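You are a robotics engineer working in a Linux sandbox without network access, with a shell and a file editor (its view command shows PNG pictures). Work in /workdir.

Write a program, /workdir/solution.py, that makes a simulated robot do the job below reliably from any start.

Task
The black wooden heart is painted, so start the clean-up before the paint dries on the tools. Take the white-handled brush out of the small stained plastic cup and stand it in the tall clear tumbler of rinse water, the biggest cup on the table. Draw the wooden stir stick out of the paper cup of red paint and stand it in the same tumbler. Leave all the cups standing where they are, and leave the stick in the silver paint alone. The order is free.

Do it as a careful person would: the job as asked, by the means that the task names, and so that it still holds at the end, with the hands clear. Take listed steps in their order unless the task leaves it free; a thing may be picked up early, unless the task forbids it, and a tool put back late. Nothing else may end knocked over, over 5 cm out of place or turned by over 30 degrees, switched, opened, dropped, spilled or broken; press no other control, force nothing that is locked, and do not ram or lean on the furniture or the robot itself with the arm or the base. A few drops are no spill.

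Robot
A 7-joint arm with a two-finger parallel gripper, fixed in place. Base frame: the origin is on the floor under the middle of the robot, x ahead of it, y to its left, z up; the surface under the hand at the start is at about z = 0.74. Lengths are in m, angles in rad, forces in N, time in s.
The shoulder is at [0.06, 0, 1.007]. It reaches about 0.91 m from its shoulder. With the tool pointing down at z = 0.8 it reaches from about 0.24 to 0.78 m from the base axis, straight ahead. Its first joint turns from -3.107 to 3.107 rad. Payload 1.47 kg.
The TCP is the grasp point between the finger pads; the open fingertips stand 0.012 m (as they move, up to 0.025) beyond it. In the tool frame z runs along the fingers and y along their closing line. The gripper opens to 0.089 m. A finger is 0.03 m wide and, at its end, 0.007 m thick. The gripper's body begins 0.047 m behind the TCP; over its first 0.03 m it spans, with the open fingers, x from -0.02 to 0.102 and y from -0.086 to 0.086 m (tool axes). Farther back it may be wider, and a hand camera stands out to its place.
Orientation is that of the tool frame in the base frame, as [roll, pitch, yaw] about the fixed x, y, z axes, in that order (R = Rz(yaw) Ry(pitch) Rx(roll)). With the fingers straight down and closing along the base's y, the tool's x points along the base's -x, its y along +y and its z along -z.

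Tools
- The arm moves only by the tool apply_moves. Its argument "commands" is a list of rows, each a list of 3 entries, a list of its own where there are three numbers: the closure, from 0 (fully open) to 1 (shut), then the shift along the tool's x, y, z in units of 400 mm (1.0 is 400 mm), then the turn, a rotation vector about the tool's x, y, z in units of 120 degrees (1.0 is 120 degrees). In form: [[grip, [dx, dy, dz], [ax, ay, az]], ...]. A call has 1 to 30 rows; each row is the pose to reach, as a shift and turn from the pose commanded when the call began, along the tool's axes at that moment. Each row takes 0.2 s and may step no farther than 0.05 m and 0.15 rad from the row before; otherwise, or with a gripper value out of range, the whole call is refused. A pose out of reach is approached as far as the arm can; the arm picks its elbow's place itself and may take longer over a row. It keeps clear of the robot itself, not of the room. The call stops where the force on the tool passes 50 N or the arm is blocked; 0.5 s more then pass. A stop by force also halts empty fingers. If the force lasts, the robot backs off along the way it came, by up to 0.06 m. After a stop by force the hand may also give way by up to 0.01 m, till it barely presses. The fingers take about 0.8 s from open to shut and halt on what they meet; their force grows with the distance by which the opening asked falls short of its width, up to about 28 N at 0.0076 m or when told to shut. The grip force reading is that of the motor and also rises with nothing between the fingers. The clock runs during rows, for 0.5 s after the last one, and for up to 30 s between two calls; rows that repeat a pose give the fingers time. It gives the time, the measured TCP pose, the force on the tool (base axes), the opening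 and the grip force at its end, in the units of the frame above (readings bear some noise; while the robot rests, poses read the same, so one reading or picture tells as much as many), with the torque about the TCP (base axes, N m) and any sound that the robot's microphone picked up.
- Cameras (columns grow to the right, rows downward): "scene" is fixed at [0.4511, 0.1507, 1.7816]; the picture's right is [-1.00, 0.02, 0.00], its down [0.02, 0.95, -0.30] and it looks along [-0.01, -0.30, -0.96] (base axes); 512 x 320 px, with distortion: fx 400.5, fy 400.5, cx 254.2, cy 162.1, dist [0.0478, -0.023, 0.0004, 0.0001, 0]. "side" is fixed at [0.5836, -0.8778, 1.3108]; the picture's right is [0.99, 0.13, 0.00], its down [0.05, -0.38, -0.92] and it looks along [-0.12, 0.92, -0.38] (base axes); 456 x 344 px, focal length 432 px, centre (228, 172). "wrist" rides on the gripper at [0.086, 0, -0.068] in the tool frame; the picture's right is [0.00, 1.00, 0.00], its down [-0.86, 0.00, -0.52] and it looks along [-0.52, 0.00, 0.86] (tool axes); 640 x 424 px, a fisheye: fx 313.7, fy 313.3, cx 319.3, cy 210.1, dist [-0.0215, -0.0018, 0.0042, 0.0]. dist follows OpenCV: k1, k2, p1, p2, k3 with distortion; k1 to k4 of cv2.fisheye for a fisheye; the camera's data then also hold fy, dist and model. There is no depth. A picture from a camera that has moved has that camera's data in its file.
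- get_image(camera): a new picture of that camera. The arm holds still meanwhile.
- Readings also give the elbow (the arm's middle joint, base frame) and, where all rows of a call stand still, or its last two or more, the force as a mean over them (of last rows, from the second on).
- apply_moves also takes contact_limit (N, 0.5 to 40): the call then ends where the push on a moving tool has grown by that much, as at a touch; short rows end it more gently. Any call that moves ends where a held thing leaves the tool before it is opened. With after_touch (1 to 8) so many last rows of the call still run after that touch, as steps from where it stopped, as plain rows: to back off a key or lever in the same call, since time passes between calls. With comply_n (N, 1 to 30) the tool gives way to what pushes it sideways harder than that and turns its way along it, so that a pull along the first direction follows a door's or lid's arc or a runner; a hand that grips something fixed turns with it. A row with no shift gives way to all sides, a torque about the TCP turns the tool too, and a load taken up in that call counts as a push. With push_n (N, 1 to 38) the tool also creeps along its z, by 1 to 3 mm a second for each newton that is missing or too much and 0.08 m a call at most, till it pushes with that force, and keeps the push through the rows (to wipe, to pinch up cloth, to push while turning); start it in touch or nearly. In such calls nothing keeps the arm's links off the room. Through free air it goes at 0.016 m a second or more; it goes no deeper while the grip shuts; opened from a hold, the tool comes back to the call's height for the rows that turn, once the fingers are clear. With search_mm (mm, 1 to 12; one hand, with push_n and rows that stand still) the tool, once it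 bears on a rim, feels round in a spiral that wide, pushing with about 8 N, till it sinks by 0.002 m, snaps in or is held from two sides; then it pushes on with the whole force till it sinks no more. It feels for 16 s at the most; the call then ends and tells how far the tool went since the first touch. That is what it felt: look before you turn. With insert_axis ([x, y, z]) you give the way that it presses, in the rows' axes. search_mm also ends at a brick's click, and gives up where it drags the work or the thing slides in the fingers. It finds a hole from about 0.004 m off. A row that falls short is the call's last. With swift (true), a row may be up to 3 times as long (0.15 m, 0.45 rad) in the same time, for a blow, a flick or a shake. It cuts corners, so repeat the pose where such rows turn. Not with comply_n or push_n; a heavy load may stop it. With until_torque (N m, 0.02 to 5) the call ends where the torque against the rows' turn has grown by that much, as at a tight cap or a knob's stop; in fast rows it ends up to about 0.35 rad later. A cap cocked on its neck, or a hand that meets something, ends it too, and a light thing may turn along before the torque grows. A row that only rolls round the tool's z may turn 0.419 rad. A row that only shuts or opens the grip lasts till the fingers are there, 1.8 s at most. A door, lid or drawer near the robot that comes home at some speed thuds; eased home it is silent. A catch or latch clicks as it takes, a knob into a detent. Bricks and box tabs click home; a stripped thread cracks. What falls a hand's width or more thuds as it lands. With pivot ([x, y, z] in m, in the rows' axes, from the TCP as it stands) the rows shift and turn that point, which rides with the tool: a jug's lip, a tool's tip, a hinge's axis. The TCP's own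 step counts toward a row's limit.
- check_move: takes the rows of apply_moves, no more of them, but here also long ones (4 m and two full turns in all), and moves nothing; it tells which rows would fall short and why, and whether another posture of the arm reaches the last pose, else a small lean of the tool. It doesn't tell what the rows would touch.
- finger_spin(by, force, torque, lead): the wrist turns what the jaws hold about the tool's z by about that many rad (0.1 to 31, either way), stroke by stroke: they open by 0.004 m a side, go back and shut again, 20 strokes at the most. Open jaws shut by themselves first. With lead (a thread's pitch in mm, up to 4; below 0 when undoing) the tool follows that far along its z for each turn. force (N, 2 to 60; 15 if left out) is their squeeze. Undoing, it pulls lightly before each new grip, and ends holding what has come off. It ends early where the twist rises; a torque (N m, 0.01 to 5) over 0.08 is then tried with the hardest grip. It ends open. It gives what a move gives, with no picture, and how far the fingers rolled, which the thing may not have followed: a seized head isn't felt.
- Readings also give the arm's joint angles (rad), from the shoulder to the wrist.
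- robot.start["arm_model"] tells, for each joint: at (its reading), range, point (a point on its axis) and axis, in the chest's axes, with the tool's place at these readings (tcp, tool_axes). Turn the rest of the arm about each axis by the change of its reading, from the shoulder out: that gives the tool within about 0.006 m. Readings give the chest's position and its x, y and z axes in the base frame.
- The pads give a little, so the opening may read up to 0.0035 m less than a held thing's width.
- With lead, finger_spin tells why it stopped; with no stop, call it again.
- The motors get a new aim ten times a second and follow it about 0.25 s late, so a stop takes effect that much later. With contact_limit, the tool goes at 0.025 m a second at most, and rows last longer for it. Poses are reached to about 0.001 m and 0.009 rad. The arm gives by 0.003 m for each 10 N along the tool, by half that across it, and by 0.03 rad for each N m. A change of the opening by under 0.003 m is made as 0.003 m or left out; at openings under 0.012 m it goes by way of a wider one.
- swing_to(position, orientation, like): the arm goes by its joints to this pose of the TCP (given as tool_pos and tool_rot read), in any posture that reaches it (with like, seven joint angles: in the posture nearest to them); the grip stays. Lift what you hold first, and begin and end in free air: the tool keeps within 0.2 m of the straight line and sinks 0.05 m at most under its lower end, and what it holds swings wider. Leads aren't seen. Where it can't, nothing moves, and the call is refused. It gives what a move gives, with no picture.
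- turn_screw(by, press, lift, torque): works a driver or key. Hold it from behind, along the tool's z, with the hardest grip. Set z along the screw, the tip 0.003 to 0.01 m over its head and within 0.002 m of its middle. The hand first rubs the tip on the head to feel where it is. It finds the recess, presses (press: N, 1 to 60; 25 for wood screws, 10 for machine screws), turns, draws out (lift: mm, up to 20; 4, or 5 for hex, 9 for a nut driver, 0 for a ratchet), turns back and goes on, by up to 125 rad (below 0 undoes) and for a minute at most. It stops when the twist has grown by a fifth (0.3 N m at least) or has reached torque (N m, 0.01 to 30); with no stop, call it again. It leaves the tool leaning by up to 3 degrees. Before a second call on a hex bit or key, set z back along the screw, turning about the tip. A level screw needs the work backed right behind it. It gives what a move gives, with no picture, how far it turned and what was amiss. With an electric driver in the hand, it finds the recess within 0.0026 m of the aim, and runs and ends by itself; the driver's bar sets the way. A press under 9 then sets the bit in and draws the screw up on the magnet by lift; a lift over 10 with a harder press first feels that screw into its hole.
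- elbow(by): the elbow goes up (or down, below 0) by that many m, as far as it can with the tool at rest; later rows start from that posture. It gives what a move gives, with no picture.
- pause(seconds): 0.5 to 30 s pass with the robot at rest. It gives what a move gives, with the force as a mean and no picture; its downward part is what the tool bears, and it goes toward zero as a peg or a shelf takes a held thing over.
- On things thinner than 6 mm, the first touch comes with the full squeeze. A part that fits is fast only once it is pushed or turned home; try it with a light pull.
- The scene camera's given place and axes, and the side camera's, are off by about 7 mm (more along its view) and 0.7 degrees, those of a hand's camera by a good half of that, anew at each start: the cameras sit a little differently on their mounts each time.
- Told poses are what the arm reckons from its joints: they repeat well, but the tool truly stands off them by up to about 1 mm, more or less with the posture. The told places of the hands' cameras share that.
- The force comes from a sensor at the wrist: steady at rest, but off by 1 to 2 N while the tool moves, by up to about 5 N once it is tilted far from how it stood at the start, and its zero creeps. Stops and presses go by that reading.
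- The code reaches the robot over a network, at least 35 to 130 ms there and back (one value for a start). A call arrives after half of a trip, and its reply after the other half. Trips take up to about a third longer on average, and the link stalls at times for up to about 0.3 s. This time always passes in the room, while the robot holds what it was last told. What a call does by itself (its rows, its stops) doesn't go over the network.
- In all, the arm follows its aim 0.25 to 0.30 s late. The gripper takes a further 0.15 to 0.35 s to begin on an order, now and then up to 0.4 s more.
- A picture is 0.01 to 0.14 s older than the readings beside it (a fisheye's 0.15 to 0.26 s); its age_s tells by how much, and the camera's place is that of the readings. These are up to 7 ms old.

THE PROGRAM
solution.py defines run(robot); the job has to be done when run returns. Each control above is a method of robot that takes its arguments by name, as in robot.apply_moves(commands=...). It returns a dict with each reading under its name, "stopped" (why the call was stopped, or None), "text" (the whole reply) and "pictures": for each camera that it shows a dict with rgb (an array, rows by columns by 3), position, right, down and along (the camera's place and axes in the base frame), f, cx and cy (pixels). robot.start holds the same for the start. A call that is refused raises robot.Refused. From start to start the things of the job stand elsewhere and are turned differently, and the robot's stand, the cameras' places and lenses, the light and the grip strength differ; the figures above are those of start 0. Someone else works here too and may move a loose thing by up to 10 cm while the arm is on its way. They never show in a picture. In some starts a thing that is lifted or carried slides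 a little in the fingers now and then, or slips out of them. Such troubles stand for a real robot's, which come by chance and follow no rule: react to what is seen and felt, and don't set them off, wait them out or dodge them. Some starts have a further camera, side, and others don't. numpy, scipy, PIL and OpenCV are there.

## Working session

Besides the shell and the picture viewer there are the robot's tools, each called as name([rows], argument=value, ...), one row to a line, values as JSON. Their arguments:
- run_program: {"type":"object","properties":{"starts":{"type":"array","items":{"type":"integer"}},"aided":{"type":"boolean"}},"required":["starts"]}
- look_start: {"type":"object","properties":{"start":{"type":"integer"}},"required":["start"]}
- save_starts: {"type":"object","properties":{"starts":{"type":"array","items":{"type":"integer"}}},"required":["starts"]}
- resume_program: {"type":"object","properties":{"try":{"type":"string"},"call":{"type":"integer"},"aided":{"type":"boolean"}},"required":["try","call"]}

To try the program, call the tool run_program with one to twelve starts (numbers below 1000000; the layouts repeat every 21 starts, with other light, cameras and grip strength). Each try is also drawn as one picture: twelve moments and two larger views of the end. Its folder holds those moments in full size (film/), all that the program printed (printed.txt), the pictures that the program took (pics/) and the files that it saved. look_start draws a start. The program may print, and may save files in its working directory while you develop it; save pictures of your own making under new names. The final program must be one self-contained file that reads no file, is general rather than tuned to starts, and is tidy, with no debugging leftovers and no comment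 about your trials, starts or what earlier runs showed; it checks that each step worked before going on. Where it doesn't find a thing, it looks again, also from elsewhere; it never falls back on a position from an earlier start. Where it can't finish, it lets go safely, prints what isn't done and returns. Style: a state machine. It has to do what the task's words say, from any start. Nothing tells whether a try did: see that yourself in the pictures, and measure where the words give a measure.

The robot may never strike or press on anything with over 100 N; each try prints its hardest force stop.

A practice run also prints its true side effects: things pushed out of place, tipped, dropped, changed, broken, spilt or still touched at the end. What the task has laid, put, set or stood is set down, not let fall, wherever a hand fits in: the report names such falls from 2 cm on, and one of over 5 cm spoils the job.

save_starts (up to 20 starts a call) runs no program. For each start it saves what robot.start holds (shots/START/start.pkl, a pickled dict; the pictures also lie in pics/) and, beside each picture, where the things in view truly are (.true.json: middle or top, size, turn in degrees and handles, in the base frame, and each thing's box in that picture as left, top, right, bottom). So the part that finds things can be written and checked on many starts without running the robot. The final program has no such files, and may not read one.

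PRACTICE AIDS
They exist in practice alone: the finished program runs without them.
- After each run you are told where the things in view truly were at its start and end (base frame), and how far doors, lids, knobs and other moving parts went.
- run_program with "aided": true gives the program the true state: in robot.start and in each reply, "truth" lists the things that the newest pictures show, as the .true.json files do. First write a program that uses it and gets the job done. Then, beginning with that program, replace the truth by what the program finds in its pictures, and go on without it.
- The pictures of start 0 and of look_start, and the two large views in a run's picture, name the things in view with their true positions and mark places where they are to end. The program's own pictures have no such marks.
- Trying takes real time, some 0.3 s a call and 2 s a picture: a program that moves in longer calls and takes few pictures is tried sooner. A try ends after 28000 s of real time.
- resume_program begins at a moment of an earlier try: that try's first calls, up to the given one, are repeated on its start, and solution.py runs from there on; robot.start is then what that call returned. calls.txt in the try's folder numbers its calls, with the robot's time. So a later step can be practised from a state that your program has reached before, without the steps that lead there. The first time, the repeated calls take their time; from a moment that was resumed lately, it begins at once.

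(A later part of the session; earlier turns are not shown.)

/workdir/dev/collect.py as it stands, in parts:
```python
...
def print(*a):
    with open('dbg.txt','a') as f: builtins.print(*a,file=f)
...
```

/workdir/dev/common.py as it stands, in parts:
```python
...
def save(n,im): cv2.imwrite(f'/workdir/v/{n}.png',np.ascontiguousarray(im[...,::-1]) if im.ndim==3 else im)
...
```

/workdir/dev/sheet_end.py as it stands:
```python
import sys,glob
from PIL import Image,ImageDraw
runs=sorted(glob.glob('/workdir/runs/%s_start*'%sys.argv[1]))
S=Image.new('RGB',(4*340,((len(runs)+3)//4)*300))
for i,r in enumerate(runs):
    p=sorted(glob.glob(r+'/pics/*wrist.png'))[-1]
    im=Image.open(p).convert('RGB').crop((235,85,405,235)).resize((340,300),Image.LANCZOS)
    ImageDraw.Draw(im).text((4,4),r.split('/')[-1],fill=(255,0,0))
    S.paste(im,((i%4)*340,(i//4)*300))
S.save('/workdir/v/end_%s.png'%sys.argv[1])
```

View /workdir/v/end_056.png

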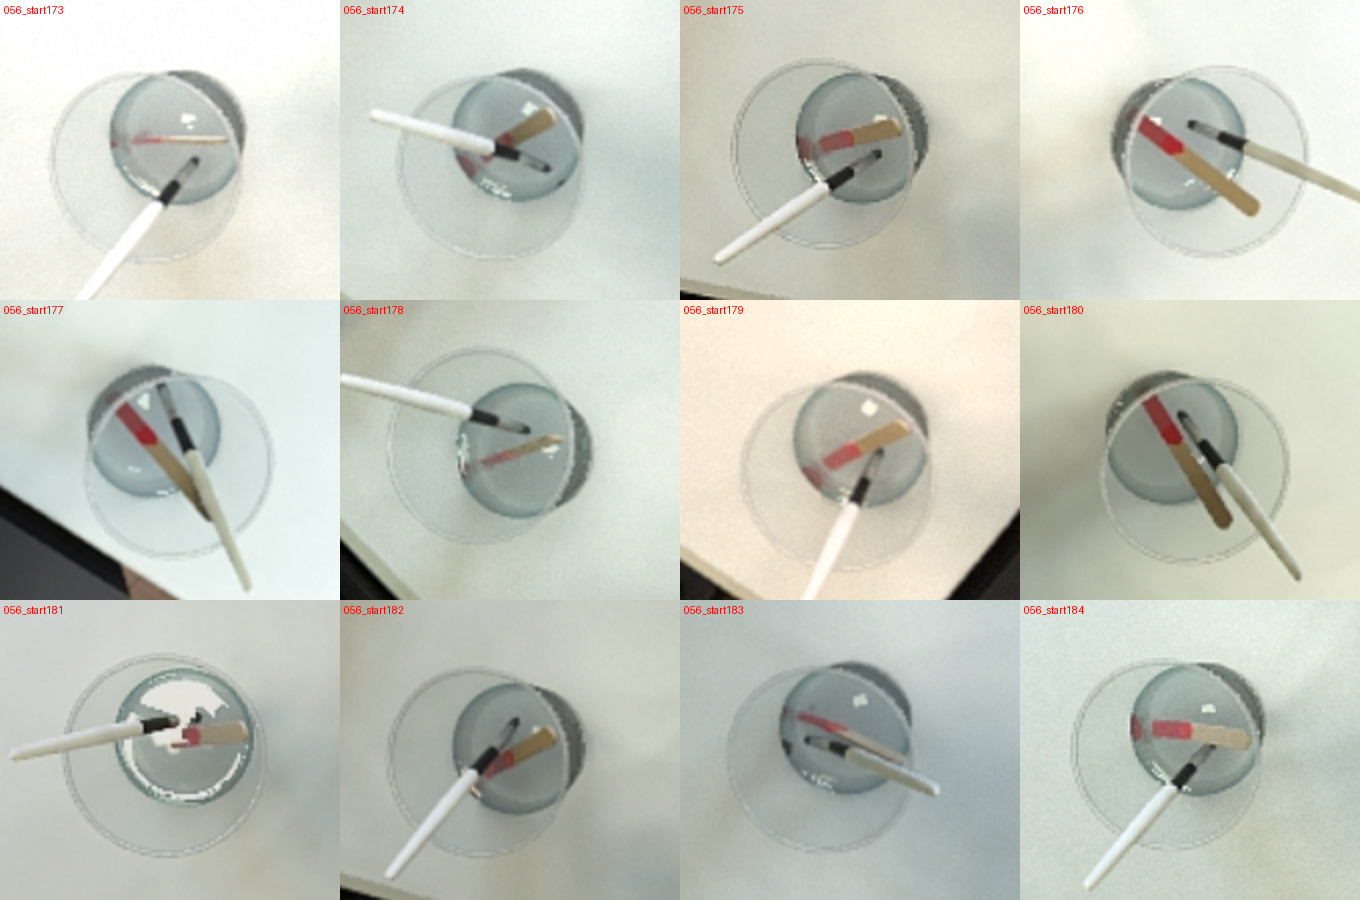

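run_program(starts=[185,186,187,188,189,190,191,192,193,204518,517263,790431], aided=false)

```text
start 185: the program ran to its end; ended at 123 s after 74 calls; force stops 0; side effects: none; picture: runs/057_start185/film.png
truly, at the start (base frame, m): art brush middle [0.822, -0.117, 0.814], turned 179.0 degrees; rinse cup middle [0.408, -0.625, 0.795], turned -163.0 degrees; red stir stick middle [0.577, -0.204, 0.791], turned -20.0 degrees; gold paint flip lid middle [0.532, -0.404, 0.836], turned to -0.0 degrees (shut 0.0, open 150.0)
truly, at the end (base frame, m): art brush middle [0.389, -0.611, 0.819], turned 157.0 degrees; rinse cup middle [0.408, -0.625, 0.795], turned -163.0 degrees; red stir stick middle [0.408, -0.621, 0.791], turned -4.0 degrees; gold paint flip lid middle [0.532, -0.404, 0.836], turned to -0.0 degrees (shut 0.0, open 150.0); gold paint cap middle [0.532, -0.404, 0.824], turned -1.0 degrees; gold paint bottle middle [0.532, -0.404, 0.784], turned -1.0 degrees; pearl paint flip lid middle [0.557, -0.348, 0.836], turned to -0.0 degrees (shut 0.0, open 150.0); pearl paint cap middle [0.557, -0.348, 0.824], turned -5.0 degrees; craft brush middle [0.448, -0.878, 0.744], turned 180.0 degrees; pearl paint bottle middle [0.557, -0.348, 0.784], turned -5.0 degrees; portion cup middle [0.691, -0.549, 0.766], turned 157.0 degrees; portion cup middle [0.694, -0.421, 0.766], turned 161.0 degrees
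truly, parts that move: gold paint flip lid turns from 0 (shut) to 150 (open) degrees: -0 at the start, -0 to -0 on the way, -0 at the end; pearl paint flip lid turns from 0 (shut) to 150 (open) degrees: -0 at the start, -0 to -0 on the way, -0 at the end
The stir stick stands in the tumbler.
The brush stands in the tumbler.

start 186: the program ran to its end; ended at 119 s after 72 calls; force stops 0; side effects: none; picture: runs/057_start186/film.png
truly, at the start (base frame, m): art brush middle [0.822, -0.117, 0.814], turned 179.0 degrees; rinse cup middle [0.421, -0.148, 0.795], turned -138.0 degrees; red stir stick middle [0.577, -0.204, 0.791], turned -20.0 degrees; red paint tube middle [0.623, -0.09, 0.83], turned 173.0 degrees; pearl paint flip lid middle [0.557, -0.348, 0.836], turned to -0.0 degrees (shut 0.0, open 150.0); pearl paint cap middle [0.557, -0.348, 0.824], turned -5.0 degrees; texture paste tube middle [0.68, -0.061, 0.837], turned 169.0 degrees; red paint cup middle [0.585, -0.189, 0.768], turned -6.0 degrees; gold paint flip lid middle [0.532, -0.404, 0.836], turned to -0.0 degrees (shut 0.0, open 150.0); gold paint cap middle [0.532, -0.404, 0.824], turned -1.0 degrees; pearl paint bottle middle [0.557, -0.348, 0.784], turned -5.0 degrees; gold paint cup middle [0.647, -0.208, 0.768], turned -10.0 degrees
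truly, at the end (base frame, m): art brush middle [0.418, -0.126, 0.818], turned -175.0 degrees; rinse cup middle [0.421, -0.148, 0.795], turned -138.0 degrees; red stir stick middle [0.417, -0.151, 0.79], turned -26.0 degrees; pearl paint flip lid middle [0.557, -0.348, 0.836], turned to -0.0 degrees (shut 0.0, open 150.0); pearl paint cap middle [0.557, -0.348, 0.824], turned -5.0 degrees; red paint tube middle [0.623, -0.09, 0.83], turned 173.0 degrees; red paint cup middle [0.585, -0.189, 0.768], turned -6.0 degrees; gold paint flip lid middle [0.532, -0.404, 0.836], turned to -0.0 degrees (shut 0.0, open 150.0); gold paint cap middle [0.532, -0.404, 0.824], turned -1.0 degrees; pearl paint bottle middle [0.557, -0.348, 0.784], turned -5.0 degrees; gold paint bottle middle [0.532, -0.404, 0.784], turned -1.0 degrees; texture paste tube middle [0.68, -0.061, 0.837], turned 169.0 degrees; gold paint cup middle [0.647, -0.208, 0.768], turned -10.0 degrees; tube cap middle [0.623, -0.09, 0.751], turned 173.0 degrees; tube cap middle [0.68, -0.061, 0.754], turned 169.0 degrees; silver stir stick middle [0.732, -0.146, 0.791], turned 87.0 degrees
truly, parts that move: pearl paint flip lid turns from 0 (shut) to 150 (open) degrees: -0 at the start, -0 to -0 on the way, -0 at the end; gold paint flip lid turns from 0 (shut) to 150 (open) degrees: -0 at the start, -0 to -0 on the way, -0 at the end
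The stir stick stands in the tumbler.
The brush stands in the tumbler.

start 187: the program ran to its end; ended at 124 s after 72 calls; force stops 0; side effects: none; picture: runs/057_start187/film.png
truly, at the start (base frame, m): art brush middle [0.822, -0.117, 0.814], turned 179.0 degrees; rinse cup middle [0.417, -0.539, 0.795], turned 153.0 degrees; red stir stick middle [0.577, -0.204, 0.791], turned -20.0 degrees; red paint tube middle [0.623, -0.09, 0.83], turned 173.0 degrees; texture paste tube middle [0.68, -0.061, 0.837], turned 169.0 degrees; tote lid middle [0.525, 0.395, 0.886], turned -90.0 degrees; tube cap middle [0.623, -0.09, 0.751], turned 173.0 degrees; red paint cup middle [0.585, -0.189, 0.768], turned -6.0 degrees
truly, at the end (base frame, m): art brush middle [0.445, -0.541, 0.821], turned 160.0 degrees; rinse cup middle [0.417, -0.539, 0.795], turned 153.0 degrees; red stir stick middle [0.415, -0.541, 0.79], turned -39.0 degrees; gold paint flip lid middle [0.532, -0.404, 0.836], turned to -0.0 degrees (shut 0.0, open 150.0); gold paint cap middle [0.532, -0.404, 0.824], turned -1.0 degrees; pearl paint flip lid middle [0.557, -0.348, 0.836], turned to -0.0 degrees (shut 0.0, open 150.0); gold paint bottle middle [0.532, -0.404, 0.784], turned -1.0 degrees; pearl paint cap middle [0.557, -0.348, 0.824], turned -5.0 degrees; pearl paint bottle middle [0.557, -0.348, 0.784], turned -5.0 degrees; portion cup middle [0.691, -0.549, 0.766], turned 157.0 degrees; portion cup middle [0.694, -0.421, 0.766], turned 161.0 degrees
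truly, parts that move: pearl paint flip lid turns from 0 (shut) to 150 (open) degrees: -0 at the start, -0 to -0 on the way, -0 at the end; gold paint flip lid turns from 0 (shut) to 150 (open) degrees: -0 at the start, -0 to -0 on the way, -0 at the end
The stir stick stands in the tumbler.
The brush stands in the tumbler.

start 188: the program ran to its end; ended at 123 s after 72 calls; force stops 0; side effects: none; picture: runs/057_start188/film.png
truly, at the start (base frame, m): art brush middle [0.822, -0.017, 0.814], turned 179.0 degrees; rinse cup middle [0.296, -0.009, 0.795], turned 76.0 degrees; red stir stick middle [0.577, -0.104, 0.791], turned -20.0 degrees; tote lid middle [0.525, 0.495, 0.886], turned -90.0 degrees
truly, at the end (base frame, m): art brush middle [0.297, -0.026, 0.814], turned -72.0 degrees; rinse cup middle [0.296, -0.009, 0.795], turned 76.0 degrees; red stir stick middle [0.292, -0.011, 0.79], turned -33.0 degrees; red paint tube middle [0.623, 0.01, 0.83], turned 173.0 degrees; red paint cup middle [0.585, -0.089, 0.768], turned -6.0 degrees
truly, parts that move: pearl paint flip lid turns from 0 (shut) to 150 (open) degrees: -0 at the start, -0 to -0 on the way, -0 at the end; gold paint flip lid turns from 0 (shut) to 150 (open) degrees: -0 at the start, -0 to -0 on the way, -0 at the end
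The stir stick stands in the tumbler.
The brush stands in the tumbler.

start 189: the program ran to its end; ended at 117 s after 72 calls; force stops 0; side effects: none; picture: runs/057_start189/film.png
truly, at the start (base frame, m): art brush middle [0.822, -0.067, 0.814], turned 179.0 degrees; rinse cup middle [0.346, -0.113, 0.795], turned -153.0 degrees; red stir stick middle [0.577, -0.154, 0.791], turned -20.0 degrees; gold paint flip lid middle [0.532, -0.354, 0.836], turned to -0.0 degrees (shut 0.0, open 150.0); pearl paint flip lid middle [0.557, -0.298, 0.836], turned to -0.0 degrees (shut 0.0, open 150.0); gold paint cap middle [0.532, -0.354, 0.824], turned -1.0 degrees; pearl paint cap middle [0.557, -0.298, 0.824], turned -5.0 degrees; gold paint bottle middle [0.532, -0.354, 0.784], turned -1.0 degrees; pearl paint bottle middle [0.557, -0.298, 0.784], turned -5.0 degrees; red paint cup middle [0.585, -0.139, 0.768], turned -6.0 degrees
truly, at the end (base frame, m): art brush middle [0.323, -0.115, 0.818], turned -141.0 degrees; rinse cup middle [0.346, -0.113, 0.795], turned -153.0 degrees; red stir stick middle [0.344, -0.11, 0.79], turned -102.0 degrees; pearl paint flip lid middle [0.557, -0.298, 0.836], turned to -0.0 degrees (shut 0.0, open 150.0); pearl paint cap middle [0.557, -0.298, 0.824], turned -5.0 degrees; red paint cup middle [0.587, -0.139, 0.768], turned -9.0 degrees; red paint tube middle [0.623, -0.04, 0.83], turned 173.0 degrees; gold paint flip lid middle [0.532, -0.354, 0.836], turned to -0.0 degrees (shut 0.0, open 150.0); gold paint cap middle [0.532, -0.354, 0.824], turned -1.0 degrees; pearl paint bottle middle [0.557, -0.298, 0.784], turned -5.0 degrees; gold paint bottle middle [0.532, -0.354, 0.784], turned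 -1.0 degrees
truly, parts that move: gold paint flip lid turns from 0 (shut) to 150 (open) degrees: -0 at the start, -0 to -0 on the way, -0 at the end; pearl paint flip lid turns from 0 (shut) to 150 (open) degrees: -0 at the start, -0 to -0 on the way, -0 at the end
The stir stick stands in the tumbler.
The brush stands in the tumbler.

start 190: the program ran to its end; ended at 125 s after 78 calls; force stops 0; side effects: none; picture: runs/057_start190/film.png
truly, at the start (base frame, m): art brush middle [0.822, -0.117, 0.814], turned 179.0 degrees; rinse cup middle [0.309, -0.179, 0.795], turned -164.0 degrees; red stir stick middle [0.577, -0.204, 0.791], turned -20.0 degrees; tote lid middle [0.525, 0.395, 0.886], turned -90.0 degrees
truly, at the end (base frame, m): art brush middle [0.322, -0.185, 0.813], turned -143.0 degrees; rinse cup middle [0.309, -0.179, 0.795], turned -164.0 degrees; red stir stick middle [0.306, -0.181, 0.79], turned -88.0 degrees; pearl paint flip lid middle [0.557, -0.348, 0.836], turned to -0.0 degrees (shut 0.0, open 150.0); pearl paint cap middle [0.557, -0.348, 0.824], turned -5.0 degrees; gold paint flip lid middle [0.532, -0.404, 0.836], turned to -0.0 degrees (shut 0.0, open 150.0); gold paint cap middle [0.532, -0.404, 0.824], turned -1.0 degrees; red paint cup middle [0.585, -0.188, 0.768], turned -5.0 degrees; red paint tube middle [0.623, -0.09, 0.83], turned 173.0 degrees; pearl paint bottle middle [0.557, -0.348, 0.784], turned -5.0 degrees; gold paint bottle middle [0.532, -0.404, 0.784], turned -1.0 degrees
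truly, parts that move: pearl paint flip lid turns from 0 (shut) to 150 (open) degrees: -0 at the start, -0 to -0 on the way, -0 at the end; gold paint flip lid turns from 0 (shut) to 150 (open) degrees: -0 at the start, -0 to -0 on the way, -0 at the end
The stir stick stands in the tumbler.
The brush stands in the tumbler.

start 191: the program ran to its end; ended at 152 s after 93 calls; force stops 0; side effects: none; picture: runs/057_start191/film.png
truly, at the start (base frame, m): art brush middle [0.872, -0.067, 0.814], turned 179.0 degrees; rinse cup middle [0.294, -0.139, 0.795], turned 117.0 degrees; red stir stick middle [0.627, -0.154, 0.791], turned -20.0 degrees; gold paint flip lid middle [0.582, -0.354, 0.836], turned to -0.0 degrees (shut 0.0, open 150.0); gold paint cap middle [0.582, -0.354, 0.824], turned -1.0 degrees
truly, at the end (base frame, m): art brush middle [0.28, -0.113, 0.822], turned -83.0 degrees; rinse cup middle [0.294, -0.139, 0.795], turned 117.0 degrees; red stir stick middle [0.291, -0.14, 0.79], turned -94.0 degrees; pearl paint flip lid middle [0.607, -0.298, 0.836], turned to -0.0 degrees (shut 0.0, open 150.0); pearl paint cap middle [0.607, -0.298, 0.824], turned -5.0 degrees; gold paint flip lid middle [0.582, -0.354, 0.836], turned to -0.0 degrees (shut 0.0, open 150.0); gold paint cap middle [0.582, -0.354, 0.824], turned -1.0 degrees; pearl paint bottle middle [0.607, -0.298, 0.784], turned -5.0 degrees; gold paint bottle middle [0.582, -0.354, 0.784], turned -1.0 degrees; red paint cup middle [0.635, -0.139, 0.768], turned -6.0 degrees; red paint tube middle [0.673, -0.04, 0.83], turned 173.0 degrees
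truly, parts that move: gold paint flip lid turns from 0 (shut) to 150 (open) degrees: -0 at the start, -0 to -0 on the way, -0 at the end; pearl paint flip lid turns from 0 (shut) to 150 (open) degrees: -0 at the start, -0 to -0 on the way, -0 at the end
The stir stick stands in the tumbler.
The brush stands in the tumbler.

start 192: the program ran to its end; ended at 128 s after 73 calls; force stops 0; side effects: none; picture: runs/057_start192/film.png
truly, at the start (base frame, m): art brush middle [0.822, -0.067, 0.814], turned 179.0 degrees; rinse cup middle [0.315, -0.122, 0.795], turned -78.0 degrees; red stir stick middle [0.577, -0.154, 0.791], turned -20.0 degrees; gold paint flip lid middle [0.532, -0.354, 0.836], turned to -0.0 degrees (shut 0.0, open 150.0); pearl paint flip lid middle [0.557, -0.298, 0.836], turned to -0.0 degrees (shut 0.0, open 150.0); gold paint cap middle [0.532, -0.354, 0.824], turned -1.0 degrees; pearl paint cap middle [0.557, -0.298, 0.824], turned -5.0 degrees; gold paint bottle middle [0.532, -0.354, 0.784], turned -1.0 degrees; pearl paint bottle middle [0.557, -0.298, 0.784], turned -5.0 degrees; red paint cup middle [0.585, -0.139, 0.768], turned -6.0 degrees
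truly, at the end (base frame, m): art brush middle [0.327, -0.094, 0.823], turned -143.0 degrees; rinse cup middle [0.315, -0.122, 0.795], turned -78.0 degrees; red stir stick middle [0.312, -0.124, 0.79], turned -87.0 degrees; pearl paint flip lid middle [0.557, -0.298, 0.836], turned to -0.0 degrees (shut 0.0, open 150.0); pearl paint cap middle [0.557, -0.298, 0.824], turned -5.0 degrees; gold paint flip lid middle [0.532, -0.354, 0.836], turned to -0.0 degrees (shut 0.0, open 150.0); gold paint cap middle [0.532, -0.354, 0.824], turned -1.0 degrees; red paint cup middle [0.586, -0.137, 0.768], turned -5.0 degrees; red paint tube middle [0.623, -0.04, 0.83], turned 173.0 degrees; pearl paint bottle middle [0.557, -0.298, 0.784], turned -5.0 degrees; gold paint bottle middle [0.532, -0.354, 0.784], turned -1.0 degrees
truly, parts that move: gold paint flip lid turns from 0 (shut) to 150 (open) degrees: -0 at the start, -0 to -0 on the way, -0 at the end; pearl paint flip lid turns from 0 (shut) to 150 (open) degrees: -0 at the start, -0 to -0 on the way, -0 at the end
The stir stick stands in the tumbler.
The brush stands in the tumbler.

start 193: the program ran to its end; ended at 126 s after 84 calls; force stops 0; side effects: none; picture: runs/057_start193/film.png
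truly, at the start (base frame, m): art brush middle [0.822, -0.067, 0.814], turned 179.0 degrees; rinse cup middle [0.229, -0.063, 0.795], turned 163.0 degrees; red stir stick middle [0.577, -0.154, 0.791], turned -20.0 degrees; tote lid middle [0.525, 0.445, 0.886], turned -90.0 degrees
truly, at the end (base frame, m): art brush middle [0.247, -0.085, 0.822], turned -85.0 degrees; rinse cup middle [0.229, -0.063, 0.795], turned 163.0 degrees; red stir stick middle [0.232, -0.062, 0.79], turned -98.0 degrees
truly, parts that move: pearl paint flip lid turns from 0 (shut) to 150 (open) degrees: -0 at the start, -0 to -0 on the way, -0 at the end; gold paint flip lid turns from 0 (shut) to 150 (open) degrees: -0 at the start, -0 to -0 on the way, -0 at the end
The stir stick stands in the tumbler.
The brush stands in the tumbler.

start 204518: the program ran to its end; ended at 124 s after 72 calls; force stops 0; side effects: none; picture: runs/057_start204518/film.png
truly, at the start (base frame, m): art brush middle [0.822, -0.017, 0.814], turned 179.0 degrees; rinse cup middle [0.296, -0.009, 0.795], turned 76.0 degrees; red stir stick middle [0.577, -0.104, 0.791], turned -20.0 degrees; red paint tube middle [0.623, 0.01, 0.83], turned 173.0 degrees; red paint cup middle [0.585, -0.089, 0.768], turned -6.0 degrees; pearl paint flip lid middle [0.557, -0.248, 0.836], turned to -0.0 degrees (shut 0.0, open 150.0); texture paste tube middle [0.68, 0.039, 0.837], turned 169.0 degrees; pearl paint cap middle [0.557, -0.248, 0.824], turned -5.0 degrees; tube cap middle [0.623, 0.01, 0.751], turned 173.0 degrees; gold paint flip lid middle [0.532, -0.304, 0.836], turned to -0.0 degrees (shut 0.0, open 150.0); gold paint cap middle [0.532, -0.304, 0.824], turned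 -1.0 degrees; gold paint cup middle [0.647, -0.108, 0.768], turned -10.0 degrees; pearl paint bottle middle [0.557, -0.248, 0.784], turned -5.0 degrees; tube cap middle [0.68, 0.039, 0.754], turned 169.0 degrees; gold paint bottle middle [0.532, -0.304, 0.784], turned -1.0 degrees; silver stir stick middle [0.732, -0.046, 0.791], turned 87.0 degrees
truly, at the end (base frame, m): art brush middle [0.288, -0.023, 0.814], turned -81.0 degrees; rinse cup middle [0.296, -0.009, 0.795], turned 76.0 degrees; red stir stick middle [0.287, -0.007, 0.791], turned -64.0 degrees; red paint tube middle [0.623, 0.01, 0.83], turned 173.0 degrees; red paint cup middle [0.585, -0.089, 0.768], turned -6.0 degrees; pearl paint flip lid middle [0.557, -0.248, 0.836], turned to -0.0 degrees (shut 0.0, open 150.0); tube cap middle [0.623, 0.01, 0.751], turned 173.0 degrees
truly, parts that move: pearl paint flip lid turns from 0 (shut) to 150 (open) degrees: -0 at the start, -0 to -0 on the way, -0 at the end; gold paint flip lid turns from 0 (shut) to 150 (open) degrees: -0 at the start, -0 to -0 on the way, -0 at the end
The stir stick stands in the tumbler.
The brush stands in the tumbler.

start 517263: the program ran to its end; ended at 126 s after 72 calls; force stops 0; side effects: none; picture: runs/057_start517263/film.png
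truly, at the start (base frame, m): art brush middle [0.822, -0.017, 0.814], turned 179.0 degrees; rinse cup middle [0.354, -0.1, 0.795], turned 53.0 degrees; red stir stick middle [0.577, -0.104, 0.791], turned -20.0 degrees; red paint tube middle [0.623, 0.01, 0.83], turned 173.0 degrees; texture paste tube middle [0.68, 0.039, 0.837], turned 169.0 degrees; red paint cup middle [0.585, -0.089, 0.768], turned -6.0 degrees; tube cap middle [0.623, 0.01, 0.751], turned 173.0 degrees; pearl paint flip lid middle [0.557, -0.248, 0.836], turned to -0.0 degrees (shut 0.0, open 150.0); tube cap middle [0.68, 0.039, 0.754], turned 169.0 degrees; pearl paint cap middle [0.557, -0.248, 0.824], turned -5.0 degrees; gold paint cup middle [0.647, -0.108, 0.768], turned -10.0 degrees
truly, at the end (base frame, m): art brush middle [0.339, -0.125, 0.822], turned -145.0 degrees; rinse cup middle [0.354, -0.1, 0.795], turned 53.0 degrees; red stir stick middle [0.351, -0.099, 0.791], turned -7.0 degrees; pearl paint flip lid middle [0.557, -0.248, 0.836], turned to -0.0 degrees (shut 0.0, open 150.0); pearl paint cap middle [0.557, -0.248, 0.824], turned -5.0 degrees; red paint tube middle [0.623, 0.01, 0.83], turned 173.0 degrees; red paint cup middle [0.586, -0.089, 0.768], turned -6.0 degrees; gold paint flip lid middle [0.532, -0.304, 0.836], turned to -0.0 degrees (shut 0.0, open 150.0); gold paint cap middle [0.532, -0.304, 0.824], turned -1.0 degrees; pearl paint bottle middle [0.557, -0.248, 0.784], turned -5.0 degrees; texture paste tube middle [0.68, 0.039, 0.837], turned 169.0 degrees; tube cap middle [0.623, 0.01, 0.751], turned 173.0 degrees; gold paint cup middle [0.647, -0.108, 0.768], turned -10.0 degrees; gold paint bottle middle [0.532, -0.304, 0.784], turned -1.0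 degrees; tube cap middle [0.68, 0.039, 0.754], turned 169.0 degrees; silver stir stick middle [0.732, -0.046, 0.791], turned 87.0 degrees
truly, parts that move: pearl paint flip lid turns from 0 (shut) to 150 (open) degrees: -0 at the start, -0 to -0 on the way, -0 at the end; gold paint flip lid turns from 0 (shut) to 150 (open) degrees: -0 at the start, -0 to -0 on the way, -0 at the end
The stir stick stands in the tumbler.
The brush stands in the tumbler.

start 790431: the program ran to its end; ended at 116 s after 72 calls; force stops 0; side effects: none; picture: runs/057_start790431/film.png
truly, at the start (base frame, m): art brush middle [0.822, -0.017, 0.814], turned 179.0 degrees; rinse cup middle [0.354, -0.1, 0.795], turned 53.0 degrees; red stir stick middle [0.577, -0.104, 0.791], turned -20.0 degrees; gold paint flip lid middle [0.532, -0.304, 0.836], turned to -0.0 degrees (shut 0.0, open 150.0); gold paint cap middle [0.532, -0.304, 0.824], turned -1.0 degrees; pearl paint flip lid middle [0.557, -0.248, 0.836], turned to -0.0 degrees (shut 0.0, open 150.0); pearl paint cap middle [0.557, -0.248, 0.824], turned -5.0 degrees; gold paint bottle middle [0.532, -0.304, 0.784], turned -1.0 degrees; pearl paint bottle middle [0.557, -0.248, 0.784], turned -5.0 degrees; red paint cup middle [0.585, -0.089, 0.768], turned -6.0 degrees; gold paint cup middle [0.647, -0.108, 0.768], turned -10.0 degrees; portion cup middle [0.694, -0.321, 0.766], turned 161.0 degrees; red paint tube middle [0.623, 0.01, 0.83], turned 173.0 degrees
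truly, at the end (base frame, m): art brush middle [0.367, -0.079, 0.82], turned -137.0 degrees; rinse cup middle [0.354, -0.1, 0.795], turned 53.0 degrees; red stir stick middle [0.351, -0.101, 0.79], turned -65.0 degrees; pearl paint flip lid middle [0.557, -0.248, 0.836], turned to -0.0 degrees (shut 0.0, open 150.0); pearl paint cap middle [0.557, -0.248, 0.824], turned -5.0 degrees; gold paint flip lid middle [0.532, -0.304, 0.836], turned to -0.0 degrees (shut 0.0, open 150.0); gold paint cap middle [0.532, -0.304, 0.824], turned -1.0 degrees; red paint cup middle [0.587, -0.089, 0.768], turned -8.0 degrees; pearl paint bottle middle [0.557, -0.248, 0.784], turned -5.0 degrees; red paint tube middle [0.623, 0.01, 0.83], turned 173.0 degrees; gold paint bottle middle [0.532, -0.304, 0.784], turned -1.0 degrees; gold paint cup middle [0.647, -0.108, 0.768], turned -10.0 degrees; tube cap middle [0.623, 0.01, 0.751], turned 173.0 degrees
truly, parts that move: gold paint flip lid turns from 0 (shut) to 150 (open) degrees: -0 at the start, -0 to -0 on the way, -0 at the end; pearl paint flip lid turns from 0 (shut) to 150 (open) degrees: -0 at the start, -0 to -0 on the way, -0 at the end
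The stir stick stands in the tumbler.
The brush stands in the tumbler.
```

```bash
cd /workdir && python3 dev/sheet_end.py 057; cut -c1-110 runs/057_start191/calls.txt | head -100; md5sum solution.py runs/057_start191/solution.py runs/056_start173/solution.py
```

```text
1 3.2 s swing_to
2 3.3 s get_image
3 5.3 s swing_to
4 5.3 s get_image
5 7.5 s swing_to
6 7.5 s get_image
7 9.8 s swing_to
8 9.9 s get_image
9 22.9 s swing_to
10 22.9 s get_image
11 24.9 s swing_to
12 25.0 s get_image
13 29.2 s swing_to
14 29.3 s check_move
15 31.1 s apply_moves
16 32.6 s apply_moves
17 32.7 s get_image
18 33.5 s apply_moves
19 35.1 s apply_moves
20 36.7 s apply_moves
21 39.5 s apply_moves
22 41.3 s apply_moves
23 42.1 s check_move
24 44.7 s apply_moves
25 44.8 s get_image
26 46.3 s apply_moves
27 46.3 s get_image
28 51.5 s apply_moves
29 54.6 s apply_moves
30 54.6 s get_image
31 56.3 s apply_moves
32 58.1 s apply_moves
33 59.5 s apply_moves
34 61.5 s apply_moves
35 64.4 s swing_to
36 64.5 s get_image
37 68.6 s swing_to
38 68.7 s get_image
39 71.3 s swing_to
40 71.4 s get_image
41 76.4 s swing_to
42 76.4 s get_image
43 78.2 s swing_to
44 78.3 s get_image
45 82.1 s swing_to
46 82.2 s get_image
47 84.0 s swing_to
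48 84.0 s get_image
49 90.6 s swing_to
50 90.6 s check_move
51 92.4 s apply_moves
52 93.6 s apply_moves
53 93.7 s get_image
54 95.2 s apply_moves
55 97.1 s apply_moves
56 99.8 s swing_to
57 99.9 s get_image
58 101.6 s swing_to
59 101.7 s get_image
60 108.1 s swing_to
61 108.2 s check_move
62 110.0 s apply_moves
63 112.0 s apply_moves
64 112.0 s get_image
65 112.9 s apply_moves
66 114.7 s apply_moves
67 116.5 s apply_moves
68 119.3 s apply_moves
69 121.2 s apply_moves
70 122.4 s check_move
71 126.3 s apply_moves
72 126.4 s get_image
73 129.1 s apply_moves
74 129.2 s get_image
75 134.3 s apply_moves
76 137.6 s apply_moves
77 137.7 s get_image
78 139.2 s apply_moves
79 140.8 s apply_moves
80 142.0 s apply_moves
81 144.1 s apply_moves
82 146.3 s swing_to
83 146.4 s get_image
84 149.8 s swing_to
85 149.8 s get_image
86 152.2 s swing_to
87 152.3 s get_image
7f0b5d42bf4ddd768e0a5b6942d8a8e9  solution.py
7f0b5d42bf4ddd768e0a5b6942d8a8e9  runs/057_start191/solution.py
7f0b5d42bf4ddd768e0a5b6942d8a8e9  runs/056_start173/solution.py
```

View /workdir/v/end_057.png

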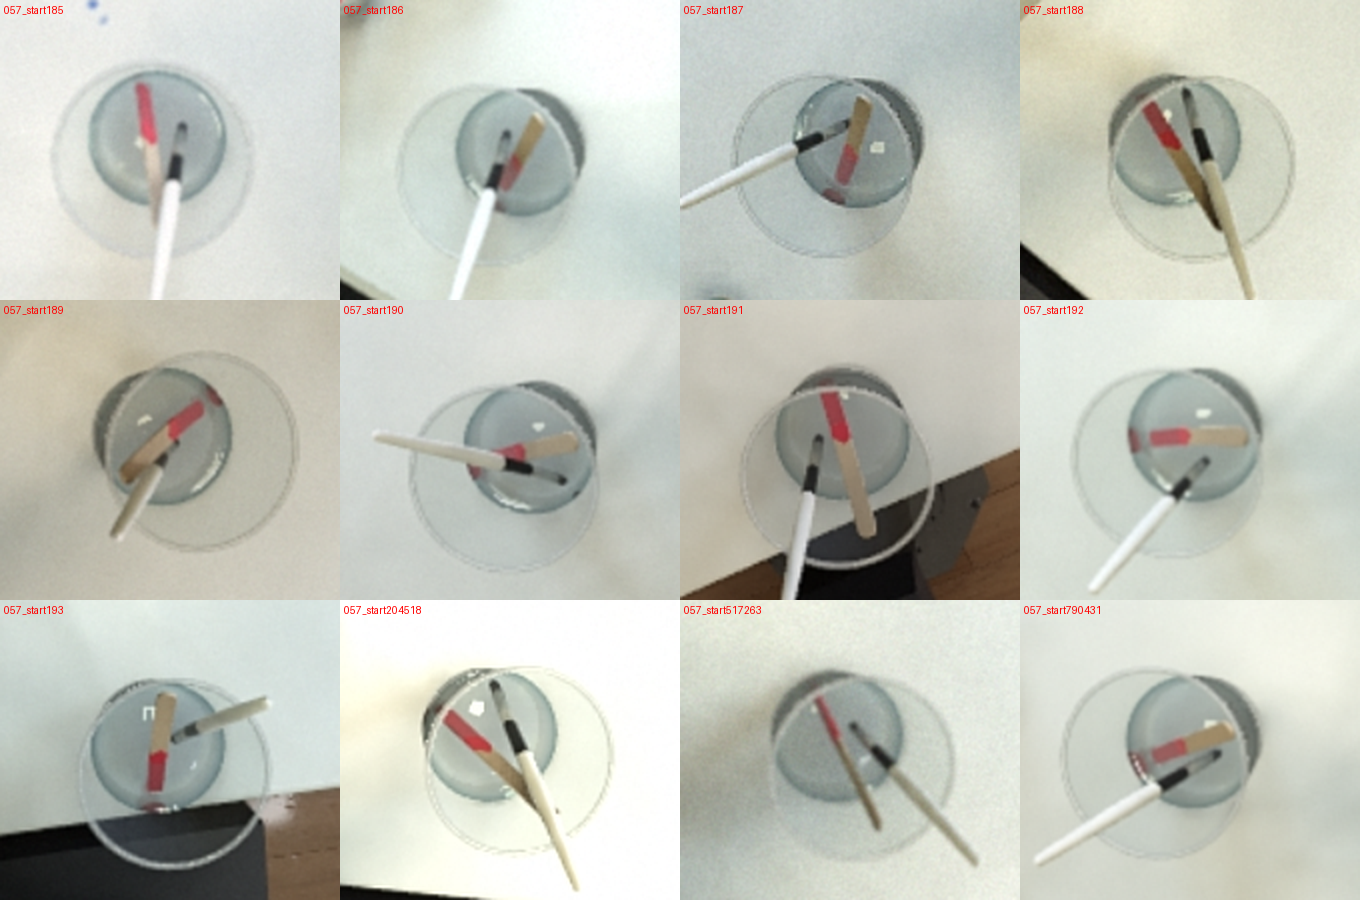

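View /workdir/runs/057_start191/film.png

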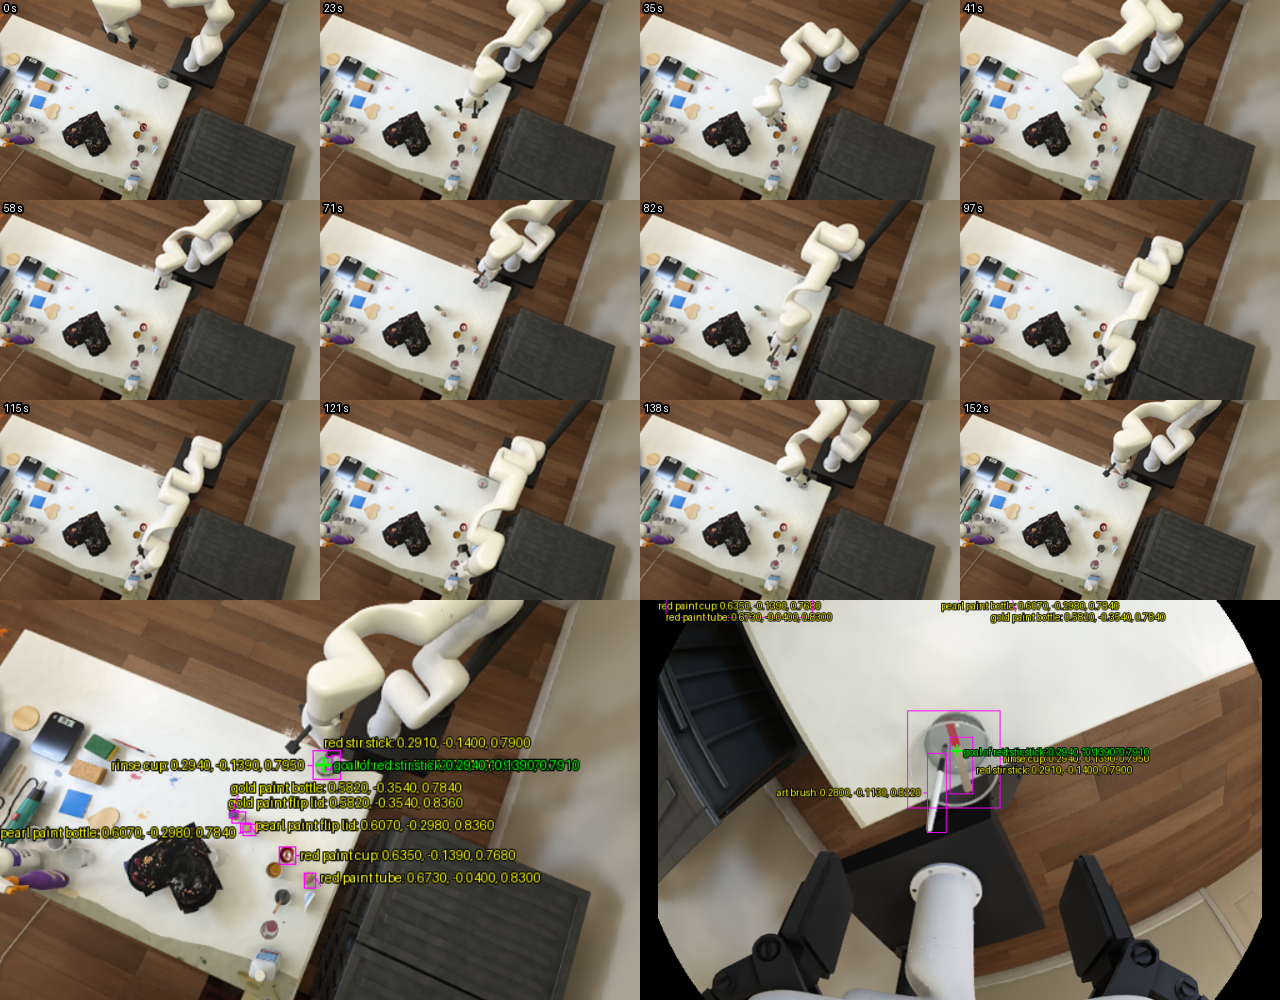

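```bash
cd /workdir && ls runs/057_start191/pics | grep png | tr '\n' ' '; python3 - <<'EOF'
import glob
from PIL import Image,ImageDraw
ps=sorted(glob.glob('/workdir/runs/057_start191/pics/*wrist.png'))
print(len(ps))
# the last 15 pictures: 42,44,46,48,53,57,59,64,72,74,77,83,85,87
sel=ps[-14:-6]
S=Image.new('RGB',(4*400,2*265))
for i,p in enumerate(sel):
    im=Image.open(p).convert('RGB').resize((400,265),Image.LANCZOS)
    ImageDraw.Draw(im).text((4,4),p.split('/')[-1],fill=(255,0,0))
    S.paste(im,((i%4)*400,(i//4)*265))
S.save('/workdir/v/s191.png')
EOF
```

```text
000_scene.png 000_side.png 000_wrist.png 002_wrist.png 005_wrist.png 007_wrist.png 009_wrist.png 012_wrist.png 014_wrist.png 020_wrist.png 030_wrist.png 032_wrist.png 036_wrist.png 046_wrist.png 050_wrist.png 053_wrist.png 056_wrist.png 058_wrist.png 061_wrist.png 063_wrist.png 069_wrist.png 074_wrist.png 076_wrist.png 082_wrist.png 092_wrist.png 095_wrist.png 099_wrist.png 106_wrist.png 110_wrist.png 112_wrist.png 28
```

View /workdir/v/s191.png

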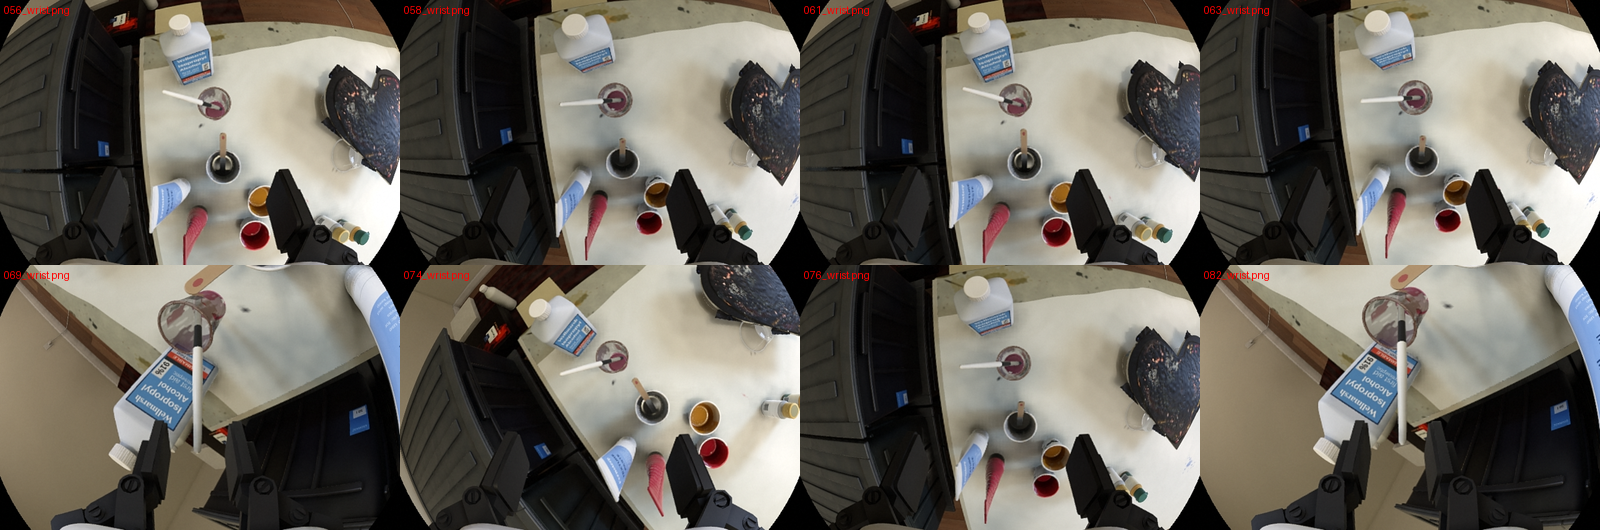

